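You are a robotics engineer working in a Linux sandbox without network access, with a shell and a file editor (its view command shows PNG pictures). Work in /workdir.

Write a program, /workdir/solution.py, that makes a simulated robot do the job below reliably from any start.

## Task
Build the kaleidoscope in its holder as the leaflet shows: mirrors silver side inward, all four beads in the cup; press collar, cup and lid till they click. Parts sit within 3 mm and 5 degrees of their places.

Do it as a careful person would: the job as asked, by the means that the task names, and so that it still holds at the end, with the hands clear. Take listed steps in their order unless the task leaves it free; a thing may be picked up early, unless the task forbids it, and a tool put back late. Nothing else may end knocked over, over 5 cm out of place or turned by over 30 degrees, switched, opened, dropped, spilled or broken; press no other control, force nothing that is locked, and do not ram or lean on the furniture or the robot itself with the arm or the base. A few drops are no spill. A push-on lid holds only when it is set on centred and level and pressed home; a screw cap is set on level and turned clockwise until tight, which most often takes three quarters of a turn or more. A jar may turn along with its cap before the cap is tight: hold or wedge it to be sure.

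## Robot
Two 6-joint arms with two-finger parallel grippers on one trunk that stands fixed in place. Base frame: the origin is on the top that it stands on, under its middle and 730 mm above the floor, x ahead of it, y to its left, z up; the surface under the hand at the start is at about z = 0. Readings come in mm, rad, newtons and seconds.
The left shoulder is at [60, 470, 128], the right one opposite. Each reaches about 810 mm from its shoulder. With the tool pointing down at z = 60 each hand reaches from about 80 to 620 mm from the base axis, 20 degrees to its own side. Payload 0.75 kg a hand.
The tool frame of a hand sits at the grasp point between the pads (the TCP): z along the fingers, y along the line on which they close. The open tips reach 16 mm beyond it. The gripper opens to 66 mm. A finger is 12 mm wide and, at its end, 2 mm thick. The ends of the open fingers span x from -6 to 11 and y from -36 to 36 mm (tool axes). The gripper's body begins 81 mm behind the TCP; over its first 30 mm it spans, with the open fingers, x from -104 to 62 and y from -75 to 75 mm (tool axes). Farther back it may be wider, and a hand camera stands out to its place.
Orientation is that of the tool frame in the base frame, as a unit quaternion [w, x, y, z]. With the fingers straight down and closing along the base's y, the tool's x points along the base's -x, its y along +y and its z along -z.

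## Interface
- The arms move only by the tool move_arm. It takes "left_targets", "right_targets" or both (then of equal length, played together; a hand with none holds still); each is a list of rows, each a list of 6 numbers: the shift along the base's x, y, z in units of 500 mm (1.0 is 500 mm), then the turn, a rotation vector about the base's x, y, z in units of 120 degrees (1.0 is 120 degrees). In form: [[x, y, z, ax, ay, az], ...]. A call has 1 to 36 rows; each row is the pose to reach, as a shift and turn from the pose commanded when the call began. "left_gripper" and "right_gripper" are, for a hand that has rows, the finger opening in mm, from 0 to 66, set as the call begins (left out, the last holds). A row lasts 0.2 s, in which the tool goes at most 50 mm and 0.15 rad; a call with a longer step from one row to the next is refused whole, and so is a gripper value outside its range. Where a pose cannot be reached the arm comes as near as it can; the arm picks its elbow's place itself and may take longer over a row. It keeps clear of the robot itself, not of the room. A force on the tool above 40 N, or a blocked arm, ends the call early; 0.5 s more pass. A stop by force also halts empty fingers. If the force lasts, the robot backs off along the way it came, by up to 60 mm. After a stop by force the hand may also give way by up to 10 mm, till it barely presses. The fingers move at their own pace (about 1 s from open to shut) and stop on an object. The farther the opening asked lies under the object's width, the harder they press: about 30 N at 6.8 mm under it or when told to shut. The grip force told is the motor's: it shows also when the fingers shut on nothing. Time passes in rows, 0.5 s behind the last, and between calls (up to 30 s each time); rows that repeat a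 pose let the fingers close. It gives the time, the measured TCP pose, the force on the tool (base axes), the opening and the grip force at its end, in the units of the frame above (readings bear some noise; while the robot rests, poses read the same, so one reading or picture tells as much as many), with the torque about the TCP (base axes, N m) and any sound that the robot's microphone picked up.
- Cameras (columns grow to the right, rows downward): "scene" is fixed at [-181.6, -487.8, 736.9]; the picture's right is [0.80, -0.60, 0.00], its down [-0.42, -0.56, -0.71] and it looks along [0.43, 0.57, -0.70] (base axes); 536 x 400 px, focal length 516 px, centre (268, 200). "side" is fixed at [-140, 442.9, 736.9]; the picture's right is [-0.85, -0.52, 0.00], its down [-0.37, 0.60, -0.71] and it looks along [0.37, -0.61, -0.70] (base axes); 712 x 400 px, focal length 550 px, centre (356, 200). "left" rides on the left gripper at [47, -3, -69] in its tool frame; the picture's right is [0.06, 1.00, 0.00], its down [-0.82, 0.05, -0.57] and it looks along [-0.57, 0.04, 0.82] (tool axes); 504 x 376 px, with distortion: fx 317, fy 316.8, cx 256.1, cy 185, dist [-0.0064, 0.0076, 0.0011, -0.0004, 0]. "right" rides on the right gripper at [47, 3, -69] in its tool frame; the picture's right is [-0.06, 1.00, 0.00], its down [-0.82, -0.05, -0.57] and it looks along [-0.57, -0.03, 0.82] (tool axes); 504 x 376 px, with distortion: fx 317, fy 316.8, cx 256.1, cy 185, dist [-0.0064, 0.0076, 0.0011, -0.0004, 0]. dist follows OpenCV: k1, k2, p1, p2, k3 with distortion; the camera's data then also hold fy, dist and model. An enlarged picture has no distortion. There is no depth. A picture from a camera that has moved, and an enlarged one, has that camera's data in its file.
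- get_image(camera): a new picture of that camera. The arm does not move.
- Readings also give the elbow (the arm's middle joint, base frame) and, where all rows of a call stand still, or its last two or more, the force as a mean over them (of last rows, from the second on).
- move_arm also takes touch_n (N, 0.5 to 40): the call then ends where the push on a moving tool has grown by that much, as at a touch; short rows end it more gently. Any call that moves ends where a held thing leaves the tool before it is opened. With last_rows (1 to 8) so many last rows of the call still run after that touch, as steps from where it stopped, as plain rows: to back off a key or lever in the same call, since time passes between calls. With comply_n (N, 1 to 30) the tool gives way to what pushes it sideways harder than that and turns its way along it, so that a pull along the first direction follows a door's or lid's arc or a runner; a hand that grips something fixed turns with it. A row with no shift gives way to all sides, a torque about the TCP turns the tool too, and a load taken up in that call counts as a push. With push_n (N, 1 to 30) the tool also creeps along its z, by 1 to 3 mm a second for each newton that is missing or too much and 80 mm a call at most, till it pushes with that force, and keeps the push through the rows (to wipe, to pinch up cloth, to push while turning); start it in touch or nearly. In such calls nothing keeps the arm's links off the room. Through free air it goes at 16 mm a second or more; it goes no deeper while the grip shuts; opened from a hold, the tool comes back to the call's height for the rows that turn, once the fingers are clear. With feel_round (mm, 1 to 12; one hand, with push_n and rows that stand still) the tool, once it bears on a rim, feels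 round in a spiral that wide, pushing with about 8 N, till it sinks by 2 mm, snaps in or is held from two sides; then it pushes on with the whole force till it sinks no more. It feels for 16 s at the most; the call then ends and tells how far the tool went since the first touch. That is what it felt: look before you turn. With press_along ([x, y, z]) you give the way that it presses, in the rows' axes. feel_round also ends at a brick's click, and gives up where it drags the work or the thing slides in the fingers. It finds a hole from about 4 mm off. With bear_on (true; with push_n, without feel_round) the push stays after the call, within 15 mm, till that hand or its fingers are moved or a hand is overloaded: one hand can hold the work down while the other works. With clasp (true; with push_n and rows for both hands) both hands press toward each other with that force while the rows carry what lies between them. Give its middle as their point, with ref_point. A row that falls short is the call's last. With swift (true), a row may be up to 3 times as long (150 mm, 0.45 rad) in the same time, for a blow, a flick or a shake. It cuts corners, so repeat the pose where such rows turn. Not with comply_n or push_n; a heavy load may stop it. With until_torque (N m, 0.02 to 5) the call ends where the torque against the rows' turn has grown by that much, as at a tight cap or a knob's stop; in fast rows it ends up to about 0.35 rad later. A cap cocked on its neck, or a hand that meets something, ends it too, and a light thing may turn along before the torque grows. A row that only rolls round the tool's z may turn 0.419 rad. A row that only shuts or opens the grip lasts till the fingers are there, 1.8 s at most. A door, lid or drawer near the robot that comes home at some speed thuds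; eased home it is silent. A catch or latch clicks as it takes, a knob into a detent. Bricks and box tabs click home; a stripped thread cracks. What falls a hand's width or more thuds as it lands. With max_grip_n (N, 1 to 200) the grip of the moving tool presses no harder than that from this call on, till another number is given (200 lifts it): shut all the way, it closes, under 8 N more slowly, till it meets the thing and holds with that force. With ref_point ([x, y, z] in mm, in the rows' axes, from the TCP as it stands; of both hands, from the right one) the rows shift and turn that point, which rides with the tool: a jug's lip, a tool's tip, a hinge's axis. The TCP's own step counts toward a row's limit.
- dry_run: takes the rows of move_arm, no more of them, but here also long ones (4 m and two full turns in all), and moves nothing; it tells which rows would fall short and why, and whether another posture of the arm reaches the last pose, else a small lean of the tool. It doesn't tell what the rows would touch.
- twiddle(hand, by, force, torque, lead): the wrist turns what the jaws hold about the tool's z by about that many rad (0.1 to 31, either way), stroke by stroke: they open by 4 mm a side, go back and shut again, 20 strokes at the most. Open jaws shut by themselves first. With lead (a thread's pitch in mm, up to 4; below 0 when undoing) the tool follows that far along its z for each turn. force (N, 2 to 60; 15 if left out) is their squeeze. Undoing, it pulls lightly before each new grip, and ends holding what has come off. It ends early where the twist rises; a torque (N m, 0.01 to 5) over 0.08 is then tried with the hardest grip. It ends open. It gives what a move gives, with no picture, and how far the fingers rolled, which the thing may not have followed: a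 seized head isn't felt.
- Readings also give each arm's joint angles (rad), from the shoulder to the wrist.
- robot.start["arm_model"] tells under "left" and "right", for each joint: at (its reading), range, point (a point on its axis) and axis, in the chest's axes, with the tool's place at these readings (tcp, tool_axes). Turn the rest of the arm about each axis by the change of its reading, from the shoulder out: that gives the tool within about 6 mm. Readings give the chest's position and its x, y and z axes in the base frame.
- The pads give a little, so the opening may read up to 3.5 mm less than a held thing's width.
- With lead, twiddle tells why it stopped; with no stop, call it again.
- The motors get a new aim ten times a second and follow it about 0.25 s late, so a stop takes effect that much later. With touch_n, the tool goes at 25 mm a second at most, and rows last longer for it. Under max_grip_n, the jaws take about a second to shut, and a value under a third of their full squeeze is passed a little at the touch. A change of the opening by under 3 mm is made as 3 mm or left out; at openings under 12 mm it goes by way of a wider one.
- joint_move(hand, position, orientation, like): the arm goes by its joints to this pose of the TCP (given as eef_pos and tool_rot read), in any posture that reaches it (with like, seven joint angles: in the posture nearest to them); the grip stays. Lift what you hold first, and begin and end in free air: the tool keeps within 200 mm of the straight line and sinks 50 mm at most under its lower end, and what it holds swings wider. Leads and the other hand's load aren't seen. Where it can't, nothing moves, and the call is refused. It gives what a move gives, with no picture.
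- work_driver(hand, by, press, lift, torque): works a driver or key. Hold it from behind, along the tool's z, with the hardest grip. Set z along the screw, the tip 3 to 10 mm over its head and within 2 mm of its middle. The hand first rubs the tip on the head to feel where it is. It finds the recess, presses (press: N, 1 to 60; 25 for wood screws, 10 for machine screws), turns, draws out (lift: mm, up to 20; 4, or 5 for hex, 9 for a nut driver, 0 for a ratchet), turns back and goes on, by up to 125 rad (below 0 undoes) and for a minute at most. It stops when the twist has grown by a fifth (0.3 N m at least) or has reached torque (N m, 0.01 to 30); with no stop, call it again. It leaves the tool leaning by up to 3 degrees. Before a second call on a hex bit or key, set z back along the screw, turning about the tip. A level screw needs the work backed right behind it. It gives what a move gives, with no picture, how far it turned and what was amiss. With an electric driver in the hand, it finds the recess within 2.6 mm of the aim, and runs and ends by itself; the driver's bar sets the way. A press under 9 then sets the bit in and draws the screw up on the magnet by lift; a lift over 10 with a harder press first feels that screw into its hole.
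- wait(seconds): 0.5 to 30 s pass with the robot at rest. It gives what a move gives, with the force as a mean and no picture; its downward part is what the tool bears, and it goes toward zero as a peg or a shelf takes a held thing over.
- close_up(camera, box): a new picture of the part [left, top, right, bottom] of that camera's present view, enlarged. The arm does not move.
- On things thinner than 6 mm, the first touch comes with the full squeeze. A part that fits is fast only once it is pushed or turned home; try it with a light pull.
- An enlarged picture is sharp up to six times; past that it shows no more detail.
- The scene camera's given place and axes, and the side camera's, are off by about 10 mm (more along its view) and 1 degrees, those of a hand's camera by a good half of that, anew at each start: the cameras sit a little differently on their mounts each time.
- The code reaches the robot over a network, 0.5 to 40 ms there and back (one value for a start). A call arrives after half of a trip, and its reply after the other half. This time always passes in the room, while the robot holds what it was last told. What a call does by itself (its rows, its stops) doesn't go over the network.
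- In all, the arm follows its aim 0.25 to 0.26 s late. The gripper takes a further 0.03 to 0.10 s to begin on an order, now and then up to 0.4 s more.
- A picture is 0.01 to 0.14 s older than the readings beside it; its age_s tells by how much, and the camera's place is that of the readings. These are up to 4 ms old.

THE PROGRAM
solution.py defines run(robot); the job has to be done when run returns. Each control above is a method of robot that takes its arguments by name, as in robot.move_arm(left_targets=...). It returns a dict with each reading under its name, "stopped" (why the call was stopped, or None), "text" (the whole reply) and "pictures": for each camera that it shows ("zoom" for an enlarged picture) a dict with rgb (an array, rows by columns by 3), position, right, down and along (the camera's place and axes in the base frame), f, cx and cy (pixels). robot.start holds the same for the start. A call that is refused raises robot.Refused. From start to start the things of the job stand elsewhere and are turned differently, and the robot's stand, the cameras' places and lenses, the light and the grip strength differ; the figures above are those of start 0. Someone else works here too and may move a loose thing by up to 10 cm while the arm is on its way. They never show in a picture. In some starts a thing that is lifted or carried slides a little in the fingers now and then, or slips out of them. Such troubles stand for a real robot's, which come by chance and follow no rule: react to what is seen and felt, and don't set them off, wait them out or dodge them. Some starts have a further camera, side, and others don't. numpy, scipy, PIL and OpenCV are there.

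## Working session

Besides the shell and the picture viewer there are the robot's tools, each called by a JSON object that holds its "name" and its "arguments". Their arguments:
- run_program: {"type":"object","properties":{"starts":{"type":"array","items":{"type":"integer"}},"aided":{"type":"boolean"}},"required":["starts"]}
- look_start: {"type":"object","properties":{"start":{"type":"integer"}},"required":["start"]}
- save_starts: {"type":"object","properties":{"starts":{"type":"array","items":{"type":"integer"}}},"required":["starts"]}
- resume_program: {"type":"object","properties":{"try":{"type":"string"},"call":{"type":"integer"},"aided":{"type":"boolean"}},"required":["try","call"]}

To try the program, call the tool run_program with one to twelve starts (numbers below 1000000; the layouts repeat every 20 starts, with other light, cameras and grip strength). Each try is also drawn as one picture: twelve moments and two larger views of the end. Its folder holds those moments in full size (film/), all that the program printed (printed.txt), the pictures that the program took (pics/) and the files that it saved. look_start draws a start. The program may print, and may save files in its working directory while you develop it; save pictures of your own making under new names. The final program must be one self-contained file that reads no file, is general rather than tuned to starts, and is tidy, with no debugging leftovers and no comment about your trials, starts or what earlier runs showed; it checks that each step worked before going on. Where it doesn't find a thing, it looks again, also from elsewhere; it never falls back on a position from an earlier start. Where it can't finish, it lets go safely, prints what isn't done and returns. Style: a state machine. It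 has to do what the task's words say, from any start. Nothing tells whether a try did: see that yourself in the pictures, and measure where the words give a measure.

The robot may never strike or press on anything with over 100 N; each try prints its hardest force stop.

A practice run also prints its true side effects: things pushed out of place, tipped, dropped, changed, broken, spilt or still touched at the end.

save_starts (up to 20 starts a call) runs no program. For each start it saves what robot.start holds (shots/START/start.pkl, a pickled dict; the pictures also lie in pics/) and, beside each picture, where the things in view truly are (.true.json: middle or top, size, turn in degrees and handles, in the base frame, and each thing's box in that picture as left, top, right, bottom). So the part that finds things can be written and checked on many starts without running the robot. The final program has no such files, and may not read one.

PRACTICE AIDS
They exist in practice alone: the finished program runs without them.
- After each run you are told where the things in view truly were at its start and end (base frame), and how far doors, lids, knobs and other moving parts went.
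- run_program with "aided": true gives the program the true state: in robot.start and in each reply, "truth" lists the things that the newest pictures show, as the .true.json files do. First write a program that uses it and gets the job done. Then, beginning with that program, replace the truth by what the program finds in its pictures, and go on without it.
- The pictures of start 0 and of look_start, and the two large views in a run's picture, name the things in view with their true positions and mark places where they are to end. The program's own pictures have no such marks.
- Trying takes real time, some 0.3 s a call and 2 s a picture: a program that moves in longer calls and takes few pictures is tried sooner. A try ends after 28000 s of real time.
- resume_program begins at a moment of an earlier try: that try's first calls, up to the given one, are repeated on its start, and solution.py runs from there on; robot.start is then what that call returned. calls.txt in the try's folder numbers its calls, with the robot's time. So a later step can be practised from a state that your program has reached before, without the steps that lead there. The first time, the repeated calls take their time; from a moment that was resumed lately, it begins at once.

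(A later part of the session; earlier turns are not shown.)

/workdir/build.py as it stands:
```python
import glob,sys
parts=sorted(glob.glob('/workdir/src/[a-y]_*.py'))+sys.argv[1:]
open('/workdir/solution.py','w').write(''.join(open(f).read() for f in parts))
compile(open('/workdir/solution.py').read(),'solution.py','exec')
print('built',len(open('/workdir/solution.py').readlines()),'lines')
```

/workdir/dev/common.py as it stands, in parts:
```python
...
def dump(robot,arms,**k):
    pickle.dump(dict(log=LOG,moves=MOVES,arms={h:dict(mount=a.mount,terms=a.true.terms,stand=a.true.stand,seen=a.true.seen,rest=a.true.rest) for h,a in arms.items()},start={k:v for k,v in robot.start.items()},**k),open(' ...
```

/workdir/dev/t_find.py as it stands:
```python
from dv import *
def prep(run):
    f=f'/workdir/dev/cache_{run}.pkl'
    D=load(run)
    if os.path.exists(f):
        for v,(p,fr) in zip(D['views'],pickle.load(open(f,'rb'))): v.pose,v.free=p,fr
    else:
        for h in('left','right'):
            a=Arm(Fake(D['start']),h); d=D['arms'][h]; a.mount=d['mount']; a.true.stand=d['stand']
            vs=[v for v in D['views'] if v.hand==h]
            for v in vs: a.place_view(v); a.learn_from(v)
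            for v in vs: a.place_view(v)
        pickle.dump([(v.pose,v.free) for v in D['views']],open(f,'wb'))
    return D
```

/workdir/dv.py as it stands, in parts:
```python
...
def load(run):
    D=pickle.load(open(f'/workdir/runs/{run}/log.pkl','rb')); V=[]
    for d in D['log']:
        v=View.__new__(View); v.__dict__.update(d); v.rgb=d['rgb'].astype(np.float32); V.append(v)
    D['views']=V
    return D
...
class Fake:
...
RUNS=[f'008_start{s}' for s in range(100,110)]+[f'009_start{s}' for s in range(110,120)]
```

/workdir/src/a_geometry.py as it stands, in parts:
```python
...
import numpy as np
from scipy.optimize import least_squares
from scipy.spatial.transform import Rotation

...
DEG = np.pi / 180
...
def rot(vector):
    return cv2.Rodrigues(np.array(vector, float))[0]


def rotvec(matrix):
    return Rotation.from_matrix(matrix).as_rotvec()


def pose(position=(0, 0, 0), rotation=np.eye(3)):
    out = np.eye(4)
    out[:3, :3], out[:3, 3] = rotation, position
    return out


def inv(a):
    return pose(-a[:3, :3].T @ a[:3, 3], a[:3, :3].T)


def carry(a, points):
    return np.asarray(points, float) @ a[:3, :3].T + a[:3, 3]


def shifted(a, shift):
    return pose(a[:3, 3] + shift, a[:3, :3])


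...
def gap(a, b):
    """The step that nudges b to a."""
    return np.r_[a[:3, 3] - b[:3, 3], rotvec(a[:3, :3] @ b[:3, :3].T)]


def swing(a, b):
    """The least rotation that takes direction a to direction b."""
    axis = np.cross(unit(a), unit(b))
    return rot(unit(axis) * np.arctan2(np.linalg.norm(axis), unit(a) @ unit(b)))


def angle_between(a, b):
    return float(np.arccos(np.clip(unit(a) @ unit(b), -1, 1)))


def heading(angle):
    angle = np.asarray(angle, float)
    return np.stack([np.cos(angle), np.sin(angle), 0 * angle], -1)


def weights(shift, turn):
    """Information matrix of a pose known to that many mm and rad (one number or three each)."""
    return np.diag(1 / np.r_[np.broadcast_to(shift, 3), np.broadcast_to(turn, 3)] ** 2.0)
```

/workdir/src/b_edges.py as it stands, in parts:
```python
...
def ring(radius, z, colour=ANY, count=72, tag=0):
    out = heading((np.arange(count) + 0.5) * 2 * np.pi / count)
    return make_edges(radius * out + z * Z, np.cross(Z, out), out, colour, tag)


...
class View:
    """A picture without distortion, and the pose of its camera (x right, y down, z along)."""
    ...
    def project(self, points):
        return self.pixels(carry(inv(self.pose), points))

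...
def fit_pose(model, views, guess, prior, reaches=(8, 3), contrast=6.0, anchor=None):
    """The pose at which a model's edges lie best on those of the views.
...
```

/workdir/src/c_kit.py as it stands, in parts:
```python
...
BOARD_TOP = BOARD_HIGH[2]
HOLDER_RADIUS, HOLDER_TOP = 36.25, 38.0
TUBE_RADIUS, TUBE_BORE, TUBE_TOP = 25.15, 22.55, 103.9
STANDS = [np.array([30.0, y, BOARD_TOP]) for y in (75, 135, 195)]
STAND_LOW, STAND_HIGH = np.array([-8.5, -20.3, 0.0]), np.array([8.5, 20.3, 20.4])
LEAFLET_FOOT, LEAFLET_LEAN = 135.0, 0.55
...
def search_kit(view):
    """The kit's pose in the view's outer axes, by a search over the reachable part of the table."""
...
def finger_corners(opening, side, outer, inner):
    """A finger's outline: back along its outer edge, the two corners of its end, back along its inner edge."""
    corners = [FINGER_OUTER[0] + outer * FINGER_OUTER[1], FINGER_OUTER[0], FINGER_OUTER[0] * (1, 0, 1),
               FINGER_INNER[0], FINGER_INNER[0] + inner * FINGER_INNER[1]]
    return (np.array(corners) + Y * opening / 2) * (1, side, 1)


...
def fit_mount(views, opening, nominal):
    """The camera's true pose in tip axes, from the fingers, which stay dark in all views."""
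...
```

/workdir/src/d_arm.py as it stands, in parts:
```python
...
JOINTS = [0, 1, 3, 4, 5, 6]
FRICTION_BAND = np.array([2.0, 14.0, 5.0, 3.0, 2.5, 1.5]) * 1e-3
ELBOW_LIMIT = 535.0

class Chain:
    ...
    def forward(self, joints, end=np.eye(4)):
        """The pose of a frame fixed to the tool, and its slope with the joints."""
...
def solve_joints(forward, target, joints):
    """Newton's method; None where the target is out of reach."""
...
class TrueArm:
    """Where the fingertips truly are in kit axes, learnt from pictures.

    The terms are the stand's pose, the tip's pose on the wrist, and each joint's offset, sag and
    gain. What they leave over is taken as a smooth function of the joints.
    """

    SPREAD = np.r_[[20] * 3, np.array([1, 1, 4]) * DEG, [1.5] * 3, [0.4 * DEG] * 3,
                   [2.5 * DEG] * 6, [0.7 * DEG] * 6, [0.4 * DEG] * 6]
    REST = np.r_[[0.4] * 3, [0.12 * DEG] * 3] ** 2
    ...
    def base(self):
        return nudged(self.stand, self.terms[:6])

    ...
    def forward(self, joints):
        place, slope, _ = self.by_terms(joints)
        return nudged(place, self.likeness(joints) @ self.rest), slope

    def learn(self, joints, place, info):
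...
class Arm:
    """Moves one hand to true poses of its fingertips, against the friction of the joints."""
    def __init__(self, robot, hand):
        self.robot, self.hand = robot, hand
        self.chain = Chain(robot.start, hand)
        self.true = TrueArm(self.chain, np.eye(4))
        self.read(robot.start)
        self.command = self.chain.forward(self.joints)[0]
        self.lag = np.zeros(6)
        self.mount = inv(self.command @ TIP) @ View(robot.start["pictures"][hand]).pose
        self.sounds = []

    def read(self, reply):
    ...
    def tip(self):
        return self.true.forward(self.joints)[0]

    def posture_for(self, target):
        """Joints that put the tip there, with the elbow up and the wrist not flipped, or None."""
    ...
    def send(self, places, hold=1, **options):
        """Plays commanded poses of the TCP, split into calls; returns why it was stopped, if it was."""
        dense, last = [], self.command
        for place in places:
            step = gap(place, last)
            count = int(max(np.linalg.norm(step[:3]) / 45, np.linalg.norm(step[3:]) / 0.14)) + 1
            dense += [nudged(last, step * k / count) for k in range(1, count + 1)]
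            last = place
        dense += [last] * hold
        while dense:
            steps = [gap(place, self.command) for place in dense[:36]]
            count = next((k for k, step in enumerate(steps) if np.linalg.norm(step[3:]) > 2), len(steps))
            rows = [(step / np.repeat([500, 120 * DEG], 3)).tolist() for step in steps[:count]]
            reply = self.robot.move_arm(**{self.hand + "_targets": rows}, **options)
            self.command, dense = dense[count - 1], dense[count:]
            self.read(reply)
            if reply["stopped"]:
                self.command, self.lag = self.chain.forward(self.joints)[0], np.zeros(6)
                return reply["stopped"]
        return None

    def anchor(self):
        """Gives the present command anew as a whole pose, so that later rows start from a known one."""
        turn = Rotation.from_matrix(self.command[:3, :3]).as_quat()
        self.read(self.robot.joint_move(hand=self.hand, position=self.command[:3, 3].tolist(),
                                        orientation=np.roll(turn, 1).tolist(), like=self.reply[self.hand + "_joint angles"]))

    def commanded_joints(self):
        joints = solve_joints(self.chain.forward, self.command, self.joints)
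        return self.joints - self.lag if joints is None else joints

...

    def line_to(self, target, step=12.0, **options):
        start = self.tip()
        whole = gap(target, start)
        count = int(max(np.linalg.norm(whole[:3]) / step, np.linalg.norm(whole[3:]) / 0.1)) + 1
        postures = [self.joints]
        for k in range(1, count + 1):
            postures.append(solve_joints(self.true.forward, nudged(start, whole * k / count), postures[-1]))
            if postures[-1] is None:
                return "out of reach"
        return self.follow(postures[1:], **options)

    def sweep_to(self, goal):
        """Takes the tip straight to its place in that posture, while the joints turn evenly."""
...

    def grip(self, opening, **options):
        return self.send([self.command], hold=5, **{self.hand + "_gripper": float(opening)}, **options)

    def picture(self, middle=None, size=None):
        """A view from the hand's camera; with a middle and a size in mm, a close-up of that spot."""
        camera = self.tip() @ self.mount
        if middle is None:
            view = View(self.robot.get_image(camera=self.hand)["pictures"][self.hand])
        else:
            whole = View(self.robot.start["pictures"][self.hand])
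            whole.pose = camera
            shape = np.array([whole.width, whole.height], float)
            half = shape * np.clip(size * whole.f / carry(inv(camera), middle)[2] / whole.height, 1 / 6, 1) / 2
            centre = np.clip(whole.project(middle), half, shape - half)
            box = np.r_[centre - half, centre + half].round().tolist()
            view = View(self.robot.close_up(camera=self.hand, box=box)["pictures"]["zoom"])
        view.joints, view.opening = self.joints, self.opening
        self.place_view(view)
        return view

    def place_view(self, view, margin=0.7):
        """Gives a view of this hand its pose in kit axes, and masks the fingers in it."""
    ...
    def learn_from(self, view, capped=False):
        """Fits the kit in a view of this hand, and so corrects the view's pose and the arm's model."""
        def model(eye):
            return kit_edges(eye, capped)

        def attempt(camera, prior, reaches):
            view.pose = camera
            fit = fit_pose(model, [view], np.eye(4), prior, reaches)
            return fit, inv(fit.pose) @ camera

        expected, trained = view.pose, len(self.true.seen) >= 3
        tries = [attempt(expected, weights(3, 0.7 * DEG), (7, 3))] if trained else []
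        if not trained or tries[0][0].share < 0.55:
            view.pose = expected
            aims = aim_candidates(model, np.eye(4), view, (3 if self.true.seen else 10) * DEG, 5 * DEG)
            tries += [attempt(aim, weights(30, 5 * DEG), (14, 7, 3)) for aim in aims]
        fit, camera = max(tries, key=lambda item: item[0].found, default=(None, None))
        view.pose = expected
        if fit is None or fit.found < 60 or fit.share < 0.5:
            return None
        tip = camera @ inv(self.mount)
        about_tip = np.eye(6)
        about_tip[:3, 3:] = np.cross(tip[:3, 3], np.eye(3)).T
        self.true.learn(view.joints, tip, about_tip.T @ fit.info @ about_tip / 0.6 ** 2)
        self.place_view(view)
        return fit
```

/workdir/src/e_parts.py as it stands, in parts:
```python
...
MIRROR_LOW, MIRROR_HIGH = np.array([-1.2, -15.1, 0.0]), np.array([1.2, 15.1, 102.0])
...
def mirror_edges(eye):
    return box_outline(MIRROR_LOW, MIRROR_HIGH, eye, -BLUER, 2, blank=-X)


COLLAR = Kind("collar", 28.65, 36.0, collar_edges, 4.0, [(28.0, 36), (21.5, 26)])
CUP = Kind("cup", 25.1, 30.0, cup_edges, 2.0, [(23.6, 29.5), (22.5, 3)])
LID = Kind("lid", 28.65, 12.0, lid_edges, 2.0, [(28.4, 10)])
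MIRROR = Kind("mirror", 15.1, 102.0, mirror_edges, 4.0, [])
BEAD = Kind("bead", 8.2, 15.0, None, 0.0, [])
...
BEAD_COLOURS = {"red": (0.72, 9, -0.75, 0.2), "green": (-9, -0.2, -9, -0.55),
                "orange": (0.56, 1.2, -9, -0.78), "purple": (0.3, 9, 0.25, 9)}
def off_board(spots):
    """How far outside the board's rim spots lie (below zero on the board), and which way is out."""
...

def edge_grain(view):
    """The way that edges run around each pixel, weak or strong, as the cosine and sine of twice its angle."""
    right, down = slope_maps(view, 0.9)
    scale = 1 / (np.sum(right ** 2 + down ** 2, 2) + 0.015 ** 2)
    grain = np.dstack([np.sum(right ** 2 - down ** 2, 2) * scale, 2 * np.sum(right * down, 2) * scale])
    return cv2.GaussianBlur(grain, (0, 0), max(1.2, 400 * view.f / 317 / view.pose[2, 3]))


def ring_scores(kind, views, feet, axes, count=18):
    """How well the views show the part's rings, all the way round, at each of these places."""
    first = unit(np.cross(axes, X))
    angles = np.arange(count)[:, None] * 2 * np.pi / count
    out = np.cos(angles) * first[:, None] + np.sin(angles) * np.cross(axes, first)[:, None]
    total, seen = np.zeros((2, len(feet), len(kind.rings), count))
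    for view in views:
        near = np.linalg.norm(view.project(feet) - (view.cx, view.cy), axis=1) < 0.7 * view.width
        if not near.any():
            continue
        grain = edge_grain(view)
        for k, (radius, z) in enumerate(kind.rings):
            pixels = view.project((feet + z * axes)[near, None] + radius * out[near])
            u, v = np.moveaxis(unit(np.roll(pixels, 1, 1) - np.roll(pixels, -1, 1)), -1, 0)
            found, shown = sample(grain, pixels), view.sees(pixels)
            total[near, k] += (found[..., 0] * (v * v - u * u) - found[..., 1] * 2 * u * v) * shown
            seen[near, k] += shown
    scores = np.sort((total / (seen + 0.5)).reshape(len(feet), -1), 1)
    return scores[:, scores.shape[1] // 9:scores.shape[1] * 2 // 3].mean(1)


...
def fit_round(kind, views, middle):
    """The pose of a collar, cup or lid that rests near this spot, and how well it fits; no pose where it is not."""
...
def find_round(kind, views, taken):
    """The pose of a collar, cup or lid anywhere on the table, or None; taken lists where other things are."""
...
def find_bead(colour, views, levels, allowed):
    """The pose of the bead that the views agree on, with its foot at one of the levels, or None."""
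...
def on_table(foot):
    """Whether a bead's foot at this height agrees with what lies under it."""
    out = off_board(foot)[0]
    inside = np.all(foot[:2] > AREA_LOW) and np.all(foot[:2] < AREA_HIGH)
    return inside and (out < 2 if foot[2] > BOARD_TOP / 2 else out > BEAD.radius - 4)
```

```bash
cd /workdir; python3 - <<'E'
s=open('src/d_arm.py').read()
s=s.replace('''FRICTION_BAND = np.array([2.0, 14.0, 5.0, 3.0, 2.5, 1.5]) * 1e-3
''','''FRICTION_BAND = np.array([2.0, 10.5, 6.5, 2.8, 4.0, 3.5]) * 1e-3
SAG_PER_LEVER = np.array([0, -35, -28, 0, 0, 0]) * 1e-6
''')
a=s.index('    def commanded_joints'); b=s.index('    def line_to')
s=s[:a]+'''    def rest_offset(self, joints):
        """How far from their command the joints would rest without friction."""
        return self.lag + SAG_PER_LEVER * self.chain.forward(joints)[1][2]

    def commanded_joints(self):
        joints = solve_joints(self.chain.forward, self.command, self.joints)
        return self.joints - self.rest_offset(self.joints) if joints is None else joints

    def follow(self, postures, hold=1, **options):
        """Goes through the postures, leading each joint by its friction."""
        places, last = [], self.joints
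        lead, way, run = self.commanded_joints() + self.rest_offset(last) - last, np.zeros(6), np.zeros(6)
        for joints in postures:
            step = joints - last
            run = np.where(run * step < 0, 0, run) + step
            way = np.where(np.abs(run) > 0.3 * FRICTION_BAND, np.sign(run), way)
            lead = np.where(way != 0, way * FRICTION_BAND, lead.clip(-FRICTION_BAND, FRICTION_BAND))
            places.append(self.chain.forward(joints - self.rest_offset(joints) + lead)[0])
            last = joints
        stopped = self.send(places, hold, **options)
        if not stopped:
            self.lag += 0.35 * (self.joints - last).clip(-0.006, 0.006)
        return stopped

'''+s[b:]
s=s.replace('''    def grip(self''','''    def settle(self, target, point, way, tolerance, rounds=12):
        """Brings a point of the hand in line with its place in the target, by the waist and the wrist alone."""
        across = np.eye(3) - np.outer(way, way)
        for _ in range(rounds):
            place, slope = self.true.forward(self.joints)
            miss = across @ (carry(target, point) - carry(place, point))
            if np.linalg.norm(miss) < tolerance:
                return True
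            slope = across @ (slope[:3] + np.cross(slope[3:].T, place[:3, :3] @ point).T)
            step = np.zeros(6)
            step[[0, 4]] = np.linalg.lstsq(slope[:, [0, 4]], miss, rcond=None)[0]
            if self.follow([self.joints + 0.8 * step.clip(-0.03, 0.03)]):
                break
        return False

    def grip(self''')
s=s.replace("        self.sounds = []\n","")
open('src/d_arm.py','w').write(s)
E
cat > src/f_plan.py <<'E'


# ---------------------------------------------------------------- choosing a grasp

DOWN = np.diag([-1.0, 1.0, -1.0])
Grasp = namedtuple("Grasp", "arm pick put opening")


class Part:
    """A thing to build in: where it lies now, if that is known, and where it is to sit."""

    def __init__(self, name, kind, seat, place=None):
        self.name, self.kind, self.seat, self.place = name, kind, seat, place
        self.built, self.tries = False, 0

    def middle(self):
        return carry(self.place, Z * self.kind.height / 2)


def box_points(low, high, step):
    spans = [np.linspace(a, b, int((b - a) / step) + 2) for a, b in zip(low, high)]
    return np.unique(np.stack(np.meshgrid(*spans), -1).reshape(-1, 3), axis=0)


# The rail, the two cameras and the wrist, in tip axes.
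BODY_POINTS = np.concatenate([box_points((-32, -76, -127), (32, 76, -97), 12), box_points((-108, -26, -140), (-32, 26, -97), 13),
                              box_points((28, -24, -127), (62, 24, -80), 12), box_points((-45, -45, -230), (45, 45, -150), 30)])


def finger_points(opening):
    corners = np.array([finger_corners(opening, side, back, back)[[0, 4]]
                        for side in (-1, 1) for back in (0, 5, 10, 17, 25, 35, 47, 60, 75, 90)])
    front, rear = corners[:, 0], corners[:, 1]
    rear = np.c_[np.maximum(rear[:, 0], -30), rear[:, 1:]]
    return np.concatenate([front, rear, np.c_[front[:, 0], rear[:, 1:]], np.c_[rear[:, 0], front[:, 1:]],
                           np.c_[(front[:, 0] + rear[:, 0]) / 2, front[:, 1:]]])


def from_prism(aside, above):
    """The distance from an upright prism, given the distances beside and above it; below zero inside."""
    return np.hypot(aside.clip(0), above.clip(0)) + np.maximum(aside, above).clip(None, 0)


def from_post(points, place, radius, top):
    local = carry(inv(place), points)
    return from_prism(np.hypot(local[:, 0], local[:, 1]) - radius, local[:, 2] - top)


def from_block(points, place, half):
    beyond = np.abs(carry(inv(place), points)) - half
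    return from_prism(from_prism(beyond[:, 0], beyond[:, 1]), beyond[:, 2])


def from_floor(points):
    return np.minimum(points[:, 2], from_prism(off_board(points)[0], points[:, 2] - BOARD_TOP))


def clearance(tip, opening, parts, trunk):
    """How near the hand comes to the kit, the table, the leaflet, the trunk and these parts."""
    fingers, body = carry(tip, finger_points(opening)), carry(tip, BODY_POINTS)
    points = np.r_[fingers, body]
    gaps = [from_post(points, np.eye(4), TUBE_RADIUS, TUBE_TOP), from_post(points, np.eye(4), HOLDER_RADIUS, HOLDER_TOP),
            from_post(points, trunk, 50, 60), from_post(points, trunk, 25, 400), from_floor(body) - 5,
            (LEAFLET_FOOT + LEAFLET_LEAN * points[:, 2] - points[:, 0]) * 0.87 + 8]
    gaps += [from_block(points, pose(stand), STAND_HIGH) for stand in STANDS]
    for part in parts:
        if part.kind is MIRROR:
            gaps.append(from_block(points, part.place, MIRROR_HIGH + 4 * X))
        elif part.place is not None:
            gaps.append(from_post(points, part.place, part.kind.radius, part.kind.height))
    return min(distances.min() for distances in gaps)


# For each kind: the height of the fingertips over its foot, and the opening before the grasp.
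GRIPS = {"mirror": (92.0, 16.0), "collar": (17.0, 66.0), "cup": (15.0, 62.0), "lid": (2.5, 66.0), "bead": (3.0, 26.0)}


def holds(kind):
    """Poses of the fingertips in a part's axes, each with its pitch about the line on which they close."""
    height = GRIPS[kind.name][0]
    if kind is MIRROR:
        return [(pose(height * Z, rot(Z * side * np.pi / 2) @ DOWN), 0.0) for side in (-1, 1)]
    return [(pose((height + 4) * Z, rot(Z * yaw) @ rot(Y * pitch) @ DOWN) @ pose((4 - 4 * abs(np.sin(pitch))) * Z), pitch)
            for yaw in np.arange(0, 360, 10) * DEG for pitch in np.arange(-36, 37, 6) * DEG]


def put_choices(arm, part, hold, height):
    """Poses of the fingertips that set the part on its seat and that the arm reaches, the easiest first."""
    turns = [0.0] if part.kind is MIRROR else np.arange(0, 360, 30) * DEG
    choices = []
    for turn in turns:
        put = part.seat @ pose(rotation=rot(Z * turn)) @ hold
        joints = arm.posture_for(pose((*put[:2, 3], height), put[:3, :3]))
        if joints is not None and arm.posture_for(put) is not None:
            choices.append((abs(joints[5]) + 3 * abs(joints[3]) - 2 * min(joints[2], 1.1), put))
    return [put for _, put in sorted(choices, key=lambda choice: choice[0])]


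def choose_grasp(part, others, arms, height, reaching=None):
    """The grasp with most room and least lean that an arm can make and carry to the seat at that height."""
    opening, trunk = GRIPS[part.kind.name][1], arms[0].true.base()
    ranked = []
    for hold, pitch in holds(part.kind):
        pick = part.place @ hold
        lean = angle_between(pick[:3, 2], -Z)
        if lean < 40 * DEG:
            room = min(clearance(shifted(pick, part.place[:3, 2] * rise), opening, others, trunk) for rise in (0, 35))
            worth = min(room, 6) + 0.2 * min(room, 20) - 4 * lean - 4 * abs(pitch)
            for arm in arms:
                reach = np.linalg.norm(carry(arm.true.base(), arm.chain.points[0]) - pick[:3, 3])
                stay = 0 if reaching is None else 3 * (arm is not reaching.arm) + np.linalg.norm(gap(pick, reaching.pick)[3:])
                ranked.append((worth - 0.01 * reach - stay, room, arm, hold, pick))
    for _, room, arm, hold, pick in sorted(ranked, key=lambda item: -item[0]):
        over = pick[:3, 3] + part.place[:3, 2] * 70
        postures = (arm.posture_for(pose(spot, pick[:3, :3])) for spot in (pick[:3, 3], (*over[:2], height)))
        if room > -2 and all(joints is not None and abs(joints[5]) < 2.75 for joints in postures):
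            puts = put_choices(arm, part, hold, height)
            if puts:
                return Grasp(arm, pick, puts[0], opening)
    return None
E
cat > /tmp/t.py <<'E'
exec(open('dev/t_find.py').read())
def setup(run):
    D=prep(run); arms=[]
    for h in('left','right'):
        a=Arm(Fake(D['start']),h); d=D['arms'][h]; a.mount=d['mount']; a.true.stand=d['stand']; a.true.terms=d['terms']; a.true.seen=d['seen']; a.true.rest=d['rest']; arms.append(a)
    f=f'dev/cache_parts_{run}.pkl'
    if not os.path.exists(f):
        P={}; taken=[(np.zeros(3),36)]
        for kind in(COLLAR,LID,CUP): P[kind.name]=find_round(kind,D['views'],taken); taken.append((P[kind.name][:3,3],kind.radius))
        for c in BEAD_COLOURS: P[c]=find_bead(c,D['views'],(0,12),on_table)
        pickle.dump(P,open(f,'wb'))
    P=pickle.load(open(f,'rb'))
    parts=[Part(f'm{k}',MIRROR,pose(rotation=rot(Z*k*120*DEG))@pose((11.8,0,15)),pose(STANDS[k])) for k in range(3)]
    parts+=[Part('collar',COLLAR,pose(94*Z),P['collar']),Part('cup',CUP,pose(120*Z),P['cup'])]+[Part(c,BEAD,pose((12,0,146)),P[c]) for c in BEAD_COLOURS]+[Part('lid',LID,pose(141*Z),P['lid'])]
    return arms,parts
for run in RUNS:
    arms,parts=setup(run); s=run[-3:]; t0=time.time()
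    for p in parts:
        o=[q for q in parts if q is not p]
        g=choose_grasp(p,o,arms,219 if p.kind is MIRROR else 190)
        if g is None: s+=f' {p.name}:NONE'
        else: s+=f' {p.name[:3]}:{g.arm.hand[0]}{clearance(g.pick,g.opening,o,arms[0].true.base()):.0f}'+(f'/{angle_between(g.pick[:3,2],-Z)/DEG:.0f},{angle_between(g.put[:3,2],-Z)/DEG:.0f}' if p.kind is not MIRROR else '')
        p.place=p.seat if p.kind is not BEAD else None
    print(s,round(time.time()-t0))
E
cp /tmp/t.py dev/t_plan.py; python3 - < /tmp/t.py
```

```text
100 m0:l38 m1:l38 m2:l71 col:l25/6,12 cup:r23/0,0 red:r11/30,30 gre:r16/12,12 ora:r66/0,0 pur:r35/0,0 lid:r51/4,18 9
101 m0:l38 m1:l38 m2:l71 col:l92/0,0 cup:r19/6,6 red:l17/12,12 gre:l14/6,6 ora:r29/0,0 pur:r30/0,0 lid:r46/0,0 9
102 m0:l38 m1:l38 m2:l67 col:l27/6,24 cup:l70/0,0 red:r16/0,0 gre:r18/6,6 ora:r18/0,0 pur:r9/18,18 lid:r63/0,0 10
103 m0:l38 m1:l38 m2:l71 col:l92/0,0 cup:r25/0,0 red:l22/18,18 gre:l16/0,0 ora:l10/30,30 pur:r28/0,0 lid:r77/0,0 9
104 m0:l38 m1:l38 m2:l65 col:l24/6,12 cup:l75/7,18 red:l-0/12,12 gre:l24/0,0 ora:r23/0,0 pur:r20/0,0 lid:r72/0,0 9
105 m0:l38 m1:l38 m2:l68 col:l25/3,18 cup:r23/11,18 red:l22/12,12 gre:r52/0,0 ora:r21/0,0 pur:r52/0,0 lid:r33/0,0 10
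106 m0:l38 m1:l38 m2:l71 col:l41/0,0 cup:l21/8,18 red:l17/30,30 gre:r79/0,0 ora:l43/0,0 pur:r21/0,0 lid:r63/0,0 9
107 m0:l38 m1:l38 m2:l71 col:l24/0,0 cup:r21/6,6 red:r16/12,12 gre:r22/0,0 ora:r15/30,30 pur:r22/0,0 lid:r45/8,12 9
108 m0:l38 m1:l38 m2:l71 col:l83/0,0 cup:r19/6,6 red:l17/0,0 gre:r52/0,0 ora:l9/0,0 pur:r54/0,0 lid:r32/0,0 9
109 m0:l38 m1:l38 m2:l71 col:l23/8,12 cup:r22/8,18 red:r18/24,24 gre:l60/0,0 ora:r21/0,0 pur:l7/6,6 lid:r20/19,0 9
110 m0:l38 m1:l38 m2:l71 col:l17/6,6 cup:r20/12,12 red:l5/6,6 gre:l7/12,12 ora:r45/0,0 pur:r22/0,0 lid:r63/0,0 10
111 m0:l38 m1:l38 m2:l71 col:l48/1,0 cup:l26/5,18 red:l17/18,18 gre:r20/0,0 ora:r67/0,0 pur:r24/6,6 lid:r26/9,12 9
112 m0:l38 m1:l38 m2:l71 col:l83/0,0 cup:r22/0,0 red:r18/18,18 gre:r54/0,0 ora:r24/0,0 pur:r68/0,0 lid:r24/1,0 9
113 m0:l38 m1:l38 m2:l71 col:l40/0,0 cup:r19/6,6 red:l25/0,0 gre:r17/0,0 ora:l31/0,0 pur:r79/0,0 lid:r63/0,0 9
114 m0:l38 m1:l38 m2:l60 col:l27/7,12 cup:r19/6,6 red:l21/0,0 gre:r28/0,0 ora:r75/0,0 pur:r21/0,0 lid:r53/0,0 9
115 m0:l38 m1:l38 m2:l71 col:l49/1,0 cup:r55/0,0 red:r5/30,30 gre:l36/0,0 ora:l20/0,0 pur:r58/0,0 lid:r27/7,12 9
116 m0:l38 m1:l38 m2:l71 col:l51/0,0 cup:r22/9,18 red:l17/24,24 gre:l15/24,24 ora:r43/0,0 pur:r69/0,0 lid:r27/9,12 9
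117 m0:l38 m1:l38 m2:l71 col:l47/1,0 cup:l22/11,12 red:l22/0,0 gre:r23/0,0 ora:l21/0,0 pur:r58/0,0 lid:r77/0,0 9
118 m0:l38 m1:l38 m2:l62 col:l46/0,0 cup:r19/18,18 red:l23/0,0 gre:l16/24,24 ora:l47/0,0 pur:r33/0,0 lid:r49/1,0 9
119 m0:l38 m1:l38 m2:l71 col:l77/1,0 cup:l21/12,12 red:l24/0,0 gre:r21/0,0 ora:l19/24,24 pur:l6/18,18 lid:r42/0,0 9
```

```bash
cd /workdir; python3 - <<'E'
s=open('src/f_plan.py').read()
s=s.replace("worth = min(room, 6) + 0.2 * min(room, 20) - 4 * lean - 4 * abs(pitch)","worth = min(room, 7) + 0.15 * min(room, 16) - 2 * lean - 5 * abs(pitch)")
open('src/f_plan.py','w').write(s)

s=open('src/a_geometry.py').read()
s=s.replace("from scipy.optimize import least_squares\n","")
s=s.rstrip('\n')+'''


def moved_weights(info, offset):
    """The same information about a pose whose origin lies that far from the present one."""
    slope = np.eye(6)
    slope[:3, 3:] = np.cross(offset, np.eye(3)).T
    return slope.T @ info @ slope
'''
open('src/a_geometry.py','w').write(s)

s=open('src/d_arm.py').read()
s=s.replace('''        about_tip = np.eye(6)
        about_tip[:3, 3:] = np.cross(tip[:3, 3], np.eye(3)).T
        self.true.learn(view.joints, tip, about_tip.T @ fit.info @ about_tip / 0.6 ** 2)
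        self.place_view(view)
''','''        self.true.learn(view.joints, tip, moved_weights(fit.info, tip[:3, 3]) / 0.6 ** 2)
        view.pose = self.true.forward(view.joints)[0] @ self.mount
''')
s=s.replace('''    def picture(self''','''    def press(self, way, force):
        """Pushes along that way in kit axes; tells whether something clicked."""
        along = self.chain.forward(self.joints)[0][:3, :3] @ self.tip()[:3, :3].T @ way
        self.send([self.command], hold=9, push_n=force, press_along=along.tolist())
        self.command = self.chain.forward(self.joints - self.rest_offset(self.joints))[0]
        return "click" in self.reply["text"].lower()

    def picture(self''')
s=s.replace('''                self.command, self.lag = self.chain.forward(self.joints)[0], np.zeros(6)
''','''                self.command = self.chain.forward(self.joints)[0]
''')
open('src/d_arm.py','w').write(s)

s=open('src/e_parts.py').read()
s=s.replace('def edge_grain(view):','def edge_grain(view, blur):').replace('max(1.2, 400 * view.f / 317 / view.pose[2, 3]))','blur)')
s=s.replace('grain = edge_grain(view)','grain = edge_grain(view, 1.3 * max(1.0, view.f / np.median(np.linalg.norm(feet[near] - view.pose[:3, 3], axis=1))))')
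s+='''

def fit_held(kind, view, held):
    """The pose in tip axes of a part between the fingers, or None; the view is in tip axes too."""
    prior = moved_weights(weights((4, 1, 4), np.array([1.5, 6, 1.5]) * DEG), held[:3, 3])
    fits = []
    for aside, deeper, turn in sorted(np.ndindex(3, 3, 3), key=np.count_nonzero):
        slide = pose(np.array([0, -5, 5])[[aside, 0, deeper]], rot(Y * (0, -7, 7)[turn] * DEG))
        fits.append(fit_pose(kind.edges, [view], slide @ held, prior, (14, 6, 3), kind.contrast))
        if fits[0].share > 0.8:
            break
    best = max(fits, key=lambda fit: fit.found)
    return best.pose if best.found > 40 and best.share > 0.45 else None


def hide(view, kind, place):
    """Masks a part in a view."""
    if kind is MIRROR:
        points = box_points(MIRROR_LOW - 1, MIRROR_HIGH + 1, 200)
    else:
        points = np.r_[ring(kind.radius + 1.5, -1).point, ring(kind.radius + 1.5, kind.height + 1).point]
    cv2.fillPoly(view.free, [cv2.convexHull(view.project(carry(place, points)).round().astype(np.int32))], 0)
'''
open('src/e_parts.py','w').write(s)
E
cat > src/g_job.py <<'E'


# ---------------------------------------------------------------- the job

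SLOT_OFFSET, MIRROR_SEAT, COLLAR_SEAT, CUP_SEAT, LID_SEAT = 11.8, 15.0, 94.0, 120.0, 141.0
CUP_FLOOR, CUP_RIM, BEAD_CIRCLE = CUP_SEAT + 3.9, CUP_SEAT + CUP.height, 12.6
MOUTHS = {"mirror": TUBE_TOP, "collar": TUBE_TOP, "cup": COLLAR_SEAT + COLLAR.height, "bead": CUP_RIM, "lid": CUP_RIM}
PRESS_FORCES = (10, 16, 22, 28, 30)
MOST_TRIES = 8

# Views of the left arm, mirrored for the right: the spot looked at, distance, yaw and slant in degrees.
SURVEY = [((-10, 50), 330, -90, 22), ((30, 110), 330, -150, 20), ((-10, 170), 300, -80, 8),
          ((-60, 120), 330, -20, 15), ((-20, 130), 320, 45, 22)]


class Unfinished(Exception):
    pass


class Job:
    """The state machine: each state does one step, checks it, and returns the state that follows."""

    def __init__(self, robot):
        self.robot = robot
        self.arms = [Arm(robot, hand) for hand in ("left", "right")]
        self.parts = [Part(f"mirror {k + 1}", MIRROR, pose(rotation=rot(Z * k * 120 * DEG)) @ pose((SLOT_OFFSET, 0, MIRROR_SEAT)),
                           pose(stand)) for k, stand in enumerate(STANDS)]
        self.parts += [Part("collar", COLLAR, pose(COLLAR_SEAT * Z)), Part("cup", CUP, pose(CUP_SEAT * Z))]
        self.parts += [Part(colour, BEAD, pose((BEAD_CIRCLE, 0, CUP_RIM - 2))) for colour in BEAD_COLOURS]
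        self.parts += [Part("lid", LID, pose(LID_SEAT * Z))]
        self.arm = self.part = self.grasp = self.held = None
        self.views = []

    # ---- getting about

    def others(self):
        return [part for part in self.parts if part is not self.part]

    def top(self):
        """The height of the tallest thing that stands on the table."""
        standing = self.parts if self.held is None else self.others()
        return max([TUBE_TOP] + [part.place[2, 3] + part.kind.height for part in standing if part.place is not None])

    def cruise(self, kind=None):
        return self.top() + (GRIPS["mirror"][0] + 10 if kind is MIRROR else 40)

    def travel(self, target):
        """Goes up, across above everything, and down to the target."""
        arm, height = self.arm, self.cruise(None if self.held is None else self.part.kind)
        here = arm.tip()
        if here[2, 3] < height - 3:
            arm.line_to(shifted(here, Z * (height - here[2, 3])), step=25)
        joints = arm.posture_for(shifted(target, Z * max(0, height - target[2, 3])))
        if joints is None or arm.sweep_to(joints):
            return False
        return target[2, 3] > height or not arm.line_to(target, step=20)

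    def park_pose(self, arm):
        return arm.true.base() @ pose((270, 390 * np.sign(arm.chain.points[0][1]), 230), DOWN)

    def use(self, arm):
        """Parks the arm that worked last, unless it is this one."""
        if self.arm not in (None, arm):
            self.travel(self.park_pose(self.arm))
        self.arm = arm

    # ---- looking

    def capped(self):
        return any(part.built for part in self.parts if part.kind is COLLAR)

    def look(self):
        view = self.arm.picture()
        if self.held is not None:
            hide(view, self.part.kind, self.arm.tip() @ self.held)
        self.arm.learn_from(view, self.capped())
        self.arm.place_view(view)
        return view

    def survey_poses(self, arm):
        side = np.sign(arm.chain.points[0][1])
        for (x, y), distance, yaw, slant in SURVEY:
            turn = rot(Z * side * yaw * DEG) @ rot(Y * (35 - slant) * DEG) @ DOWN
            camera = pose(rotation=turn) @ arm.mount
            yield pose((x, side * y, BOARD_TOP) - camera[:3, 2] * distance - camera[:3, 3], turn)

    def find(self, part, views):
        """Looks for a loose part all over the table."""
        if part.kind is BEAD:
            return find_bead(part.name, views, (0, BOARD_TOP), on_table)
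        taken = [(other.middle(), other.kind.radius) for other in self.parts
                 if other is not part and other.place is not None and other.kind in (COLLAR, LID, CUP)]
        return find_round(part.kind, views, taken + [(np.zeros(3), HOLDER_RADIUS)])

    def find_again(self, part, views):
        """Looks for a loose part close to where it was."""
        if part.kind is BEAD:
            return find_bead(part.name, views, (0, BOARD_TOP),
                             lambda foot: on_table(foot) and np.linalg.norm(foot - part.place[:3, 3]) < 25)
        if part.kind is not MIRROR:
            return fit_round(part.kind, views, part.middle())[0]
        return fit_mirror(views, part.place, BOARD_TOP + STAND_HIGH[2])

    def find_held(self, view):
        """Finds how the part lies between the fingers."""
        view = copy.copy(view)
        view.pose = self.arm.mount
        if self.part.kind is BEAD:
            return self.held if abs(self.arm.opening - 14.5) < 4 else None
        if self.part.kind is MIRROR:
            view.free = np.ones_like(view.free)
        elif abs(self.arm.opening + 1 - 2 * self.part.kind.radius) > 4:
            return None
        return fit_held(self.part.kind, view, self.held)

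    # ---- states

    def calibrate(self):
        """Finds the kit, and learns both arms' true poses from views of it."""
        kit = search_kit(View(self.robot.start["pictures"]["scene"])).pose
        for arm in self.arms:
            arm.true.stand = inv(pose(kit[:3, 3] * (1, 1, 0), rot(Z * rotvec(kit[:3, :3])[2])))
            arm.sweep_to(arm.posture_for(self.park_pose(arm)))
            arm.anchor()
        for arm in self.arms[::-1]:
            self.use(arm)
            views = [arm.picture() for target in self.survey_poses(arm) if self.travel(target)]
            arm.mount = fit_mount(views, arm.opening, arm.mount)[0]
            for view in views:
                arm.place_view(view)
                arm.learn_from(view)
            for view in views:
                arm.place_view(view)
            if len(arm.true.seen) < 3:
                raise Unfinished(f"the {arm.hand} hand's camera does not find the kit")
            self.views += views
        return self.find_parts

    def find_parts(self):
        for kind in (COLLAR, LID, CUP, BEAD):
            for part in self.parts:
                if part.kind is kind and not part.built:
                    part.place = self.find(part, self.views)
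        return self.choose

    def look_around(self):
        """Takes new views of the whole table."""
        self.views = []
        for arm in sorted(self.arms, key=lambda arm: arm is not self.arm):
            self.use(arm)
            arm.grip(66)
            self.views += [self.look() for target in self.survey_poses(arm) if self.travel(target)]
        for part in self.parts:
            if part.kind is not MIRROR and not part.built:
                part.place = None
        for part in self.parts:
            if part.kind is MIRROR and not part.built:
                part.place = None
        return self.find_parts

    def choose(self):
        """Takes up the next part of the leaflet, and chooses the arm and the grasp for it."""
        self.part = part = next((part for part in self.parts if not part.built), None)
        if part is None:
            return self.finish
        part.tries += 1
        if part.tries > MOST_TRIES:
            raise Unfinished(f"the {part.name} could not be built in")
        if part.place is None:
            return self.look_around
        if part.kind is BEAD:
            part.seat = pose(free_spot([other.place for other in self.parts if other.kind is BEAD and other.built]))
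        self.grasp = choose_grasp(part, self.others(), self.arms, self.cruise(part.kind))
        if self.grasp is None:
            raise Unfinished(f"the {part.name} cannot be reached")
        self.use(self.grasp.arm)
        return self.approach

    def over_part(self, rise):
        """The grasp's pose, drawn back till the fingertips are that far over the part's top."""
        part = self.part
        return shifted(self.grasp.pick, part.place[:3, 2] * (part.kind.height - GRIPS[part.kind.name][0] + rise))

    def approach(self):
        """Comes down toward the part in two stages, and finds it anew at each."""
        arm, part = self.arm, self.part
        arm.grip(self.grasp.opening)
        for rise in (60, 14):
            if not (self.travel(self.over_part(rise)) if rise == 60 else not arm.line_to(self.over_part(rise))):
                return self.look_around
            view = self.look()
            place = self.find_again(part, [view])
            if place is None:
                part.place = None if part.kind is MIRROR else self.find(part, [view])
                return self.choose
            hold = inv(part.place) @ self.grasp.pick
            turn = place[:3, :3] if part.kind is MIRROR else swing(part.place[:3, 2], place[:3, 2]) @ part.place[:3, :3]
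            moved = np.linalg.norm(place[:3, 3] - part.place[:3, 3]) + 50 * angle_between(place[:3, 2], part.place[:3, 2])
            part.place = pose(place[:3, 3], turn)
            if moved > 8:
                return self.choose
            self.grasp = self.grasp._replace(pick=part.place @ hold)
        return self.take

    def take(self):
        """Lowers the fingers round the part, shuts them and lifts it."""
        arm, part, pick = self.arm, self.part, self.grasp.pick
        way = -part.place[:3, 2]
        arm.line_to(self.over_part(5))
        arm.settle(pick, np.zeros(3), way, 0.8)
        arm.line_to(shifted(pick, -2 * way), step=6)
        arm.settle(pick, np.zeros(3), way, 0.8, rounds=4)
        for _ in range(3):
            short = (pick[:3, 3] - arm.tip()[:3, 3]) @ way
            if short > 1.2:
                arm.line_to(shifted(arm.tip(), short * way))
        if (pick[:3, 3] - arm.tip()[:3, 3]) @ way > 3.5:
            arm.line_to(self.over_part(30))
            return self.look_around
        arm.grip(0)
        self.held = inv(arm.tip()) @ part.place
        self.held[1, 3] = 0
        arm.line_to(shifted(arm.tip(), -way * (35 if part.kind is MIRROR else 15)), step=8)
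        part.place = None
        return self.carry_over

    def seated_tip(self, rise):
        """The tip's pose with the part that high over its seat, turned as planned."""
        part = self.part
        now = self.grasp.put @ self.held
        turn = part.seat[:3, :3] if part.kind is MIRROR else swing(now[:3, 2], Z) @ now[:3, :3]
        return pose(part.seat[:3, 3] + rise * Z, turn) @ inv(self.held)

    def over_mouth(self, rise):
        return self.seated_tip(MOUTHS[self.part.kind.name] + rise - self.part.seat[2, 3])

    def carry_over(self):
        """Lifts the part clear, sees how it is held, and carries it over the tube."""
        arm, here = self.arm, self.arm.tip()
        arm.line_to(shifted(here, Z * max(0, self.cruise(self.part.kind) - here[2, 3])), step=25)
        self.held = self.find_held(self.look())
        if self.held is None:
            return self.lost
        self.travel(self.seated_tip(self.top() + 9 - self.part.seat[2, 3]))
        return self.aim

    def aim(self):
        """Lines the part up just over its mouth."""
        arm = self.arm
        for rise in (7, 3.5):
            self.held = self.find_held(self.look())
            if self.held is None:
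                return self.lost
            if rise == 7:
                arm.settle(self.over_mouth(rise), self.held[:3, 3], Z, 1.0, rounds=5)
            arm.line_to(self.over_mouth(rise), step=6)
            arm.settle(self.over_mouth(rise), self.held[:3, 3], Z, 0.45)
        return self.release if self.part.kind is BEAD else self.insert

    def foot(self):
        return carry(self.arm.tip(), self.held[:3, 3])

    def insert(self):
        """Lowers the part into its mouth; if it bears on the rim, lifts it to aim anew."""
        arm, part = self.arm, self.part
        arm.line_to(self.over_mouth(-7), step=4)
        if self.foot()[2] > MOUTHS[part.kind.name] - 3:
            arm.line_to(self.over_mouth(9), step=6)
            part.tries += 1
            if part.tries > MOST_TRIES:
                raise Unfinished(f"the {part.name} does not go in")
            return self.aim
        if part.kind is not MIRROR:
            return self.press
        for rise in (50, 15, 0):
            arm.line_to(self.seated_tip(rise), step=8)
        return self.release

    def press(self):
        """Presses ever harder till the part clicks."""
        for force in PRESS_FORCES:
            if self.arm.press(-Z, force):
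                break
        return self.release

    def release(self):
        arm, part = self.arm, self.part
        if part.kind is BEAD:
            arm.line_to(self.seated_tip(0))
        arm.grip({"mirror": 9, "bead": 22}.get(part.kind.name, 66))
        self.held, part.place = None, part.seat
        arm.line_to(shifted(arm.tip(), 45 * Z), step=10)
        arm.anchor()
        return self.check

    def check(self):
        self.part.built = True
        self.arm.grip(66)
        view = self.look()
        return self.choose

    def lost(self):
        self.arm.grip(66)
        return self.look_around

    def finish(self):
        self.use(None)
        return None


def free_spot(beads):
    return BEAD_CIRCLE * heading(len(beads) * 90 * DEG) + (CUP_RIM - 2) * Z


def fit_mirror(views, place, level):
    """The pose of a mirror that stands at about this place and shows above the level, or None."""
    def model(eye):
        edges = mirror_edges(eye)
        return pick(edges, edges.point[:, 2] + place[2, 3] > level + 2)

    fit = fit_pose(model, views, place, weights((0.5, 1, 0.5), np.array([0.7, 1, 1]) * DEG), (10, 4), MIRROR.contrast)
    return fit.pose if fit.found > 15 and fit.share > 0.4 else None


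def run(robot):
    job = Job(robot)
    state = job.calibrate
    try:
        while state is not None:
            state = state()
    except Unfinished as reason:
        print("Not done:", reason)
E
cat > dev/trace.py <<'E'


# ================= dev tracing
import pickle, time, traceback
np.set_printoptions(precision=2,suppress=True,linewidth=200)
_F=open('log.txt','w'); VIEWS=[]; JOB=[None]; STOP_AFTER=globals().get('STOP_AFTER')
def L(*a): print(*a,file=_F,flush=True)
def P6(p): return 'None' if p is None else f'{p[:3,3]} z{p[:3,2]/DEG*[1,1,0]}'.replace('  ',' ')
def wrap(owner,name,after):
    f=getattr(owner,name) if not isinstance(owner,dict) else owner[name]
    def g(*a,**k):
        r=f(*a,**k); after(r,*a,**k); return r
    g.__name__=name
    if isinstance(owner,dict): owner[name]=g
    else: setattr(owner,name,g)
N=[0]
def _send(r,arm,places,hold=1,**o):
    N[0]+=1
    extra=[k for k in arm.reply if 'sound' in k or 'heard' in k]
    if r or 'push_n' in o or extra or 'click' in arm.reply['text'] or 'thud' in arm.reply['text']: L('   !',r,o,[(k,arm.reply[k]) for k in extra],'F',arm.force,'tip',P6(arm.tip()),'w',arm.opening)
    if 'push_n' in o and not getattr(arm,'told',0): arm.told=1; L(repr(arm.reply['text']))
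wrap(Arm,'send',_send)
wrap(Arm,'line_to',lambda r,arm,t,**o:L('   line',t[:3,3],'err',gap(arm.tip(),t)[:3],gap(arm.tip(),t)[3:]/DEG,'F',arm.force,r or ''))
_settle=Arm.settle
def settle(arm,t,p,w,tol,rounds=12):
    n=N[0]; e0=carry(arm.tip(),p)-carry(t,p); r=_settle(arm,t,p,w,tol,rounds); L('   settle',N[0]-n,e0,'->',carry(arm.tip(),p)-carry(t,p),r); return r
Arm.settle=settle
wrap(Arm,'grip',lambda r,arm,o,**k:L('   grip',o,'->',arm.opening,arm.reply[arm.hand+'_grasp_force']))
_learn=Arm.learn_from
def learn_from(arm,view,capped=False):
    b=view.pose@inv(arm.mount); f=_learn(arm,view,capped); g=gap(view.pose@inv(arm.mount),b)
    j=JOB[0]; view.hand=arm.hand; view.capped=capped; view.mount=arm.mount; view.held=j.held; view.part=j.part and j.part.name; view.state=getattr(j,'now','')
    VIEWS.append(view); L(f'   learn v{len(VIEWS)-1}',f and (f.found,round(f.share,2)),g[:3],g[3:]/DEG); return f
Arm.learn_from=learn_from
def _held(r,j,v): v.found=r; L('   held',P6(r))
wrap(Job,'find_held',_held)
def _again(r,j,p,vs): vs[-1].place=r; L('   again',p.name,P6(p.place),'->',P6(r))
wrap(Job,'find_again',_again)
wrap(Job,'find',lambda r,j,p,vs:L('   find',p.name,P6(r)))
def run(robot):
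    j=JOB[0]=Job(robot); state=j.calibrate; t0=time.time()
    try:
        while state is not None:
            j.now=state.__name__; L(f'{j.now} {j.part.name if j.part else ""} {j.arm.hand if j.arm else ""} t={j.arm.reply["clock"] if j.arm else 0:.0f} n={N[0]}')
            state=state()
            if STOP_AFTER and STOP_AFTER(j,state): break
    except Unfinished as e: print('Not done:',e); L('UNFINISHED',e)
    except Exception: print(traceback.format_exc()[-700:]); L(traceback.format_exc())
    print('built',[p.name for p in j.parts if p.built][-1:],'tries',[p.tries for p in j.parts],f'{time.time()-t0:.0f}s')
    log=[]
    for v in VIEWS: d=dict(v.__dict__); d['rgb']=v.rgb.round().astype(np.uint8); log.append(d)
    pickle.dump(dict(log=log,start=dict(robot.start),arms={a.hand:dict(mount=a.mount,terms=a.true.terms,stand=a.true.stand,seen=a.true.seen,rest=a.true.rest) for a in j.arms}),open('log.pkl','wb'))
E
python3 build.py dev/trace.py
```

```text
built 1464 lines
```

{"name": "run_program", "arguments": {"starts": [101]}}

```text
start 101: the program ran to its end; ended at 608 s after 421 calls; force stops 0; side effects: none; picture: runs/011_start101/film.png
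truly, at the start (base frame, mm): mirror strip middle [213.0, 235.0, 63.0], turned -90.0 degrees; mirror strip middle [213.0, 175.0, 63.0], turned -90.0 degrees; mirror strip middle [213.0, 115.0, 63.0], turned -90.0 degrees; faceted bead middle [109.0, 92.0, 20.0], turned -43.0 degrees; faceted bead middle [299.0, 20.0, 8.0], turned -112.0 degrees; faceted bead middle [160.0, -142.0, 20.0], turned 132.0 degrees; faceted bead middle [99.0, -62.0, 20.0], turned 87.0 degrees; tube collar middle [97.0, 249.0, 30.0], turned 144.0 degrees; bead cup middle [208.0, -55.0, 27.0], turned 90.0 degrees; frosted lid middle [227.0, -155.0, 18.0], turned 28.0 degrees; kaleidoscope leaflet middle [443.0, 43.0, 133.0], turned -96.0 degrees; kaleidoscope tube middle [183.0, 40.0, 58.0], turned -90.0 degrees; kit board middle [163.0, 40.0, 19.0], turned -90.0 degrees; yellow painted t-shirt middle [396.0, 409.0, 32.0], its own corners (two of the hem, then the upper outer ends) [[317.0, 405.0, 1.0], [389.0, 413.0, 1.0], [445.0, 311.0, 1.0], [341.0, 486.0, 1.0]], the middle of its top edge [480.0, 387.0, 5.0], 20% lying open; teal painting smock middle [399.0, -317.0, 24.0], its own corners (two of the hem, then the upper outer ends) [[412.0, -221.0, 5.0], [487.0, -403.0, 3.0], [423.0, -360.0, 8.0], [344.0, -323.0, 3.0]], the middle of its top edge [465.0, -293.0, 1.0], 20% lying open
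truly, at the end (base frame, mm): mirror strip middle [177.0, 30.0, 67.0], turned 147.0 degrees; mirror strip middle [178.0, 50.0, 67.0], turned 27.0 degrees; mirror strip middle [195.0, 39.0, 67.0], turned -93.0 degrees; faceted bead middle [193.0, 40.0, 132.0], turned 33.0 degrees; faceted bead middle [182.0, 55.0, 132.0], turned -31.0 degrees; faceted bead middle [170.0, 46.0, 132.0], turned -77.0 degrees; faceted bead middle [179.0, 33.0, 132.0], turned 176.0 degrees; tube collar middle [183.0, 40.0, 112.0], turned 77.0 degrees; bead cup middle [183.0, 41.0, 135.0], turned 25.0 degrees; frosted lid middle [183.0, 41.0, 148.0], turned 117.0 degrees; yellow painted t-shirt middle [396.0, 409.0, 32.0], its own corners (two of the hem, then the upper outer ends) [[317.0, 405.0, 1.0], [389.0, 413.0, 1.0], [445.0, 311.0, 1.0], [341.0, 486.0, 1.0]], the middle of its top edge [480.0, 387.0, 5.0], 20% lying open; teal painting smock middle [399.0, -317.0, 24.0], its own corners (two of the hem, then the upper outer ends) [[412.0, -221.0, 5.0], [487.0, -403.0, 3.0], [423.0, -360.0, 8.0], [344.0, -323.0, 3.0]], the middle of its top edge [465.0, -293.0, 1.0], 20% lying open; kaleidoscope tube middle [183.0, 40.0, 58.0], turned -93.0 degrees; kaleidoscope leaflet middle [443.0, 43.0, 133.0], turned -96.0 degrees; kit board middle [163.0, 40.0, 19.0], turned -90.0 degrees
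built ['lid'] tries [1, 1, 1, 1, 1, 1, 1, 1, 3, 1] 813s
```

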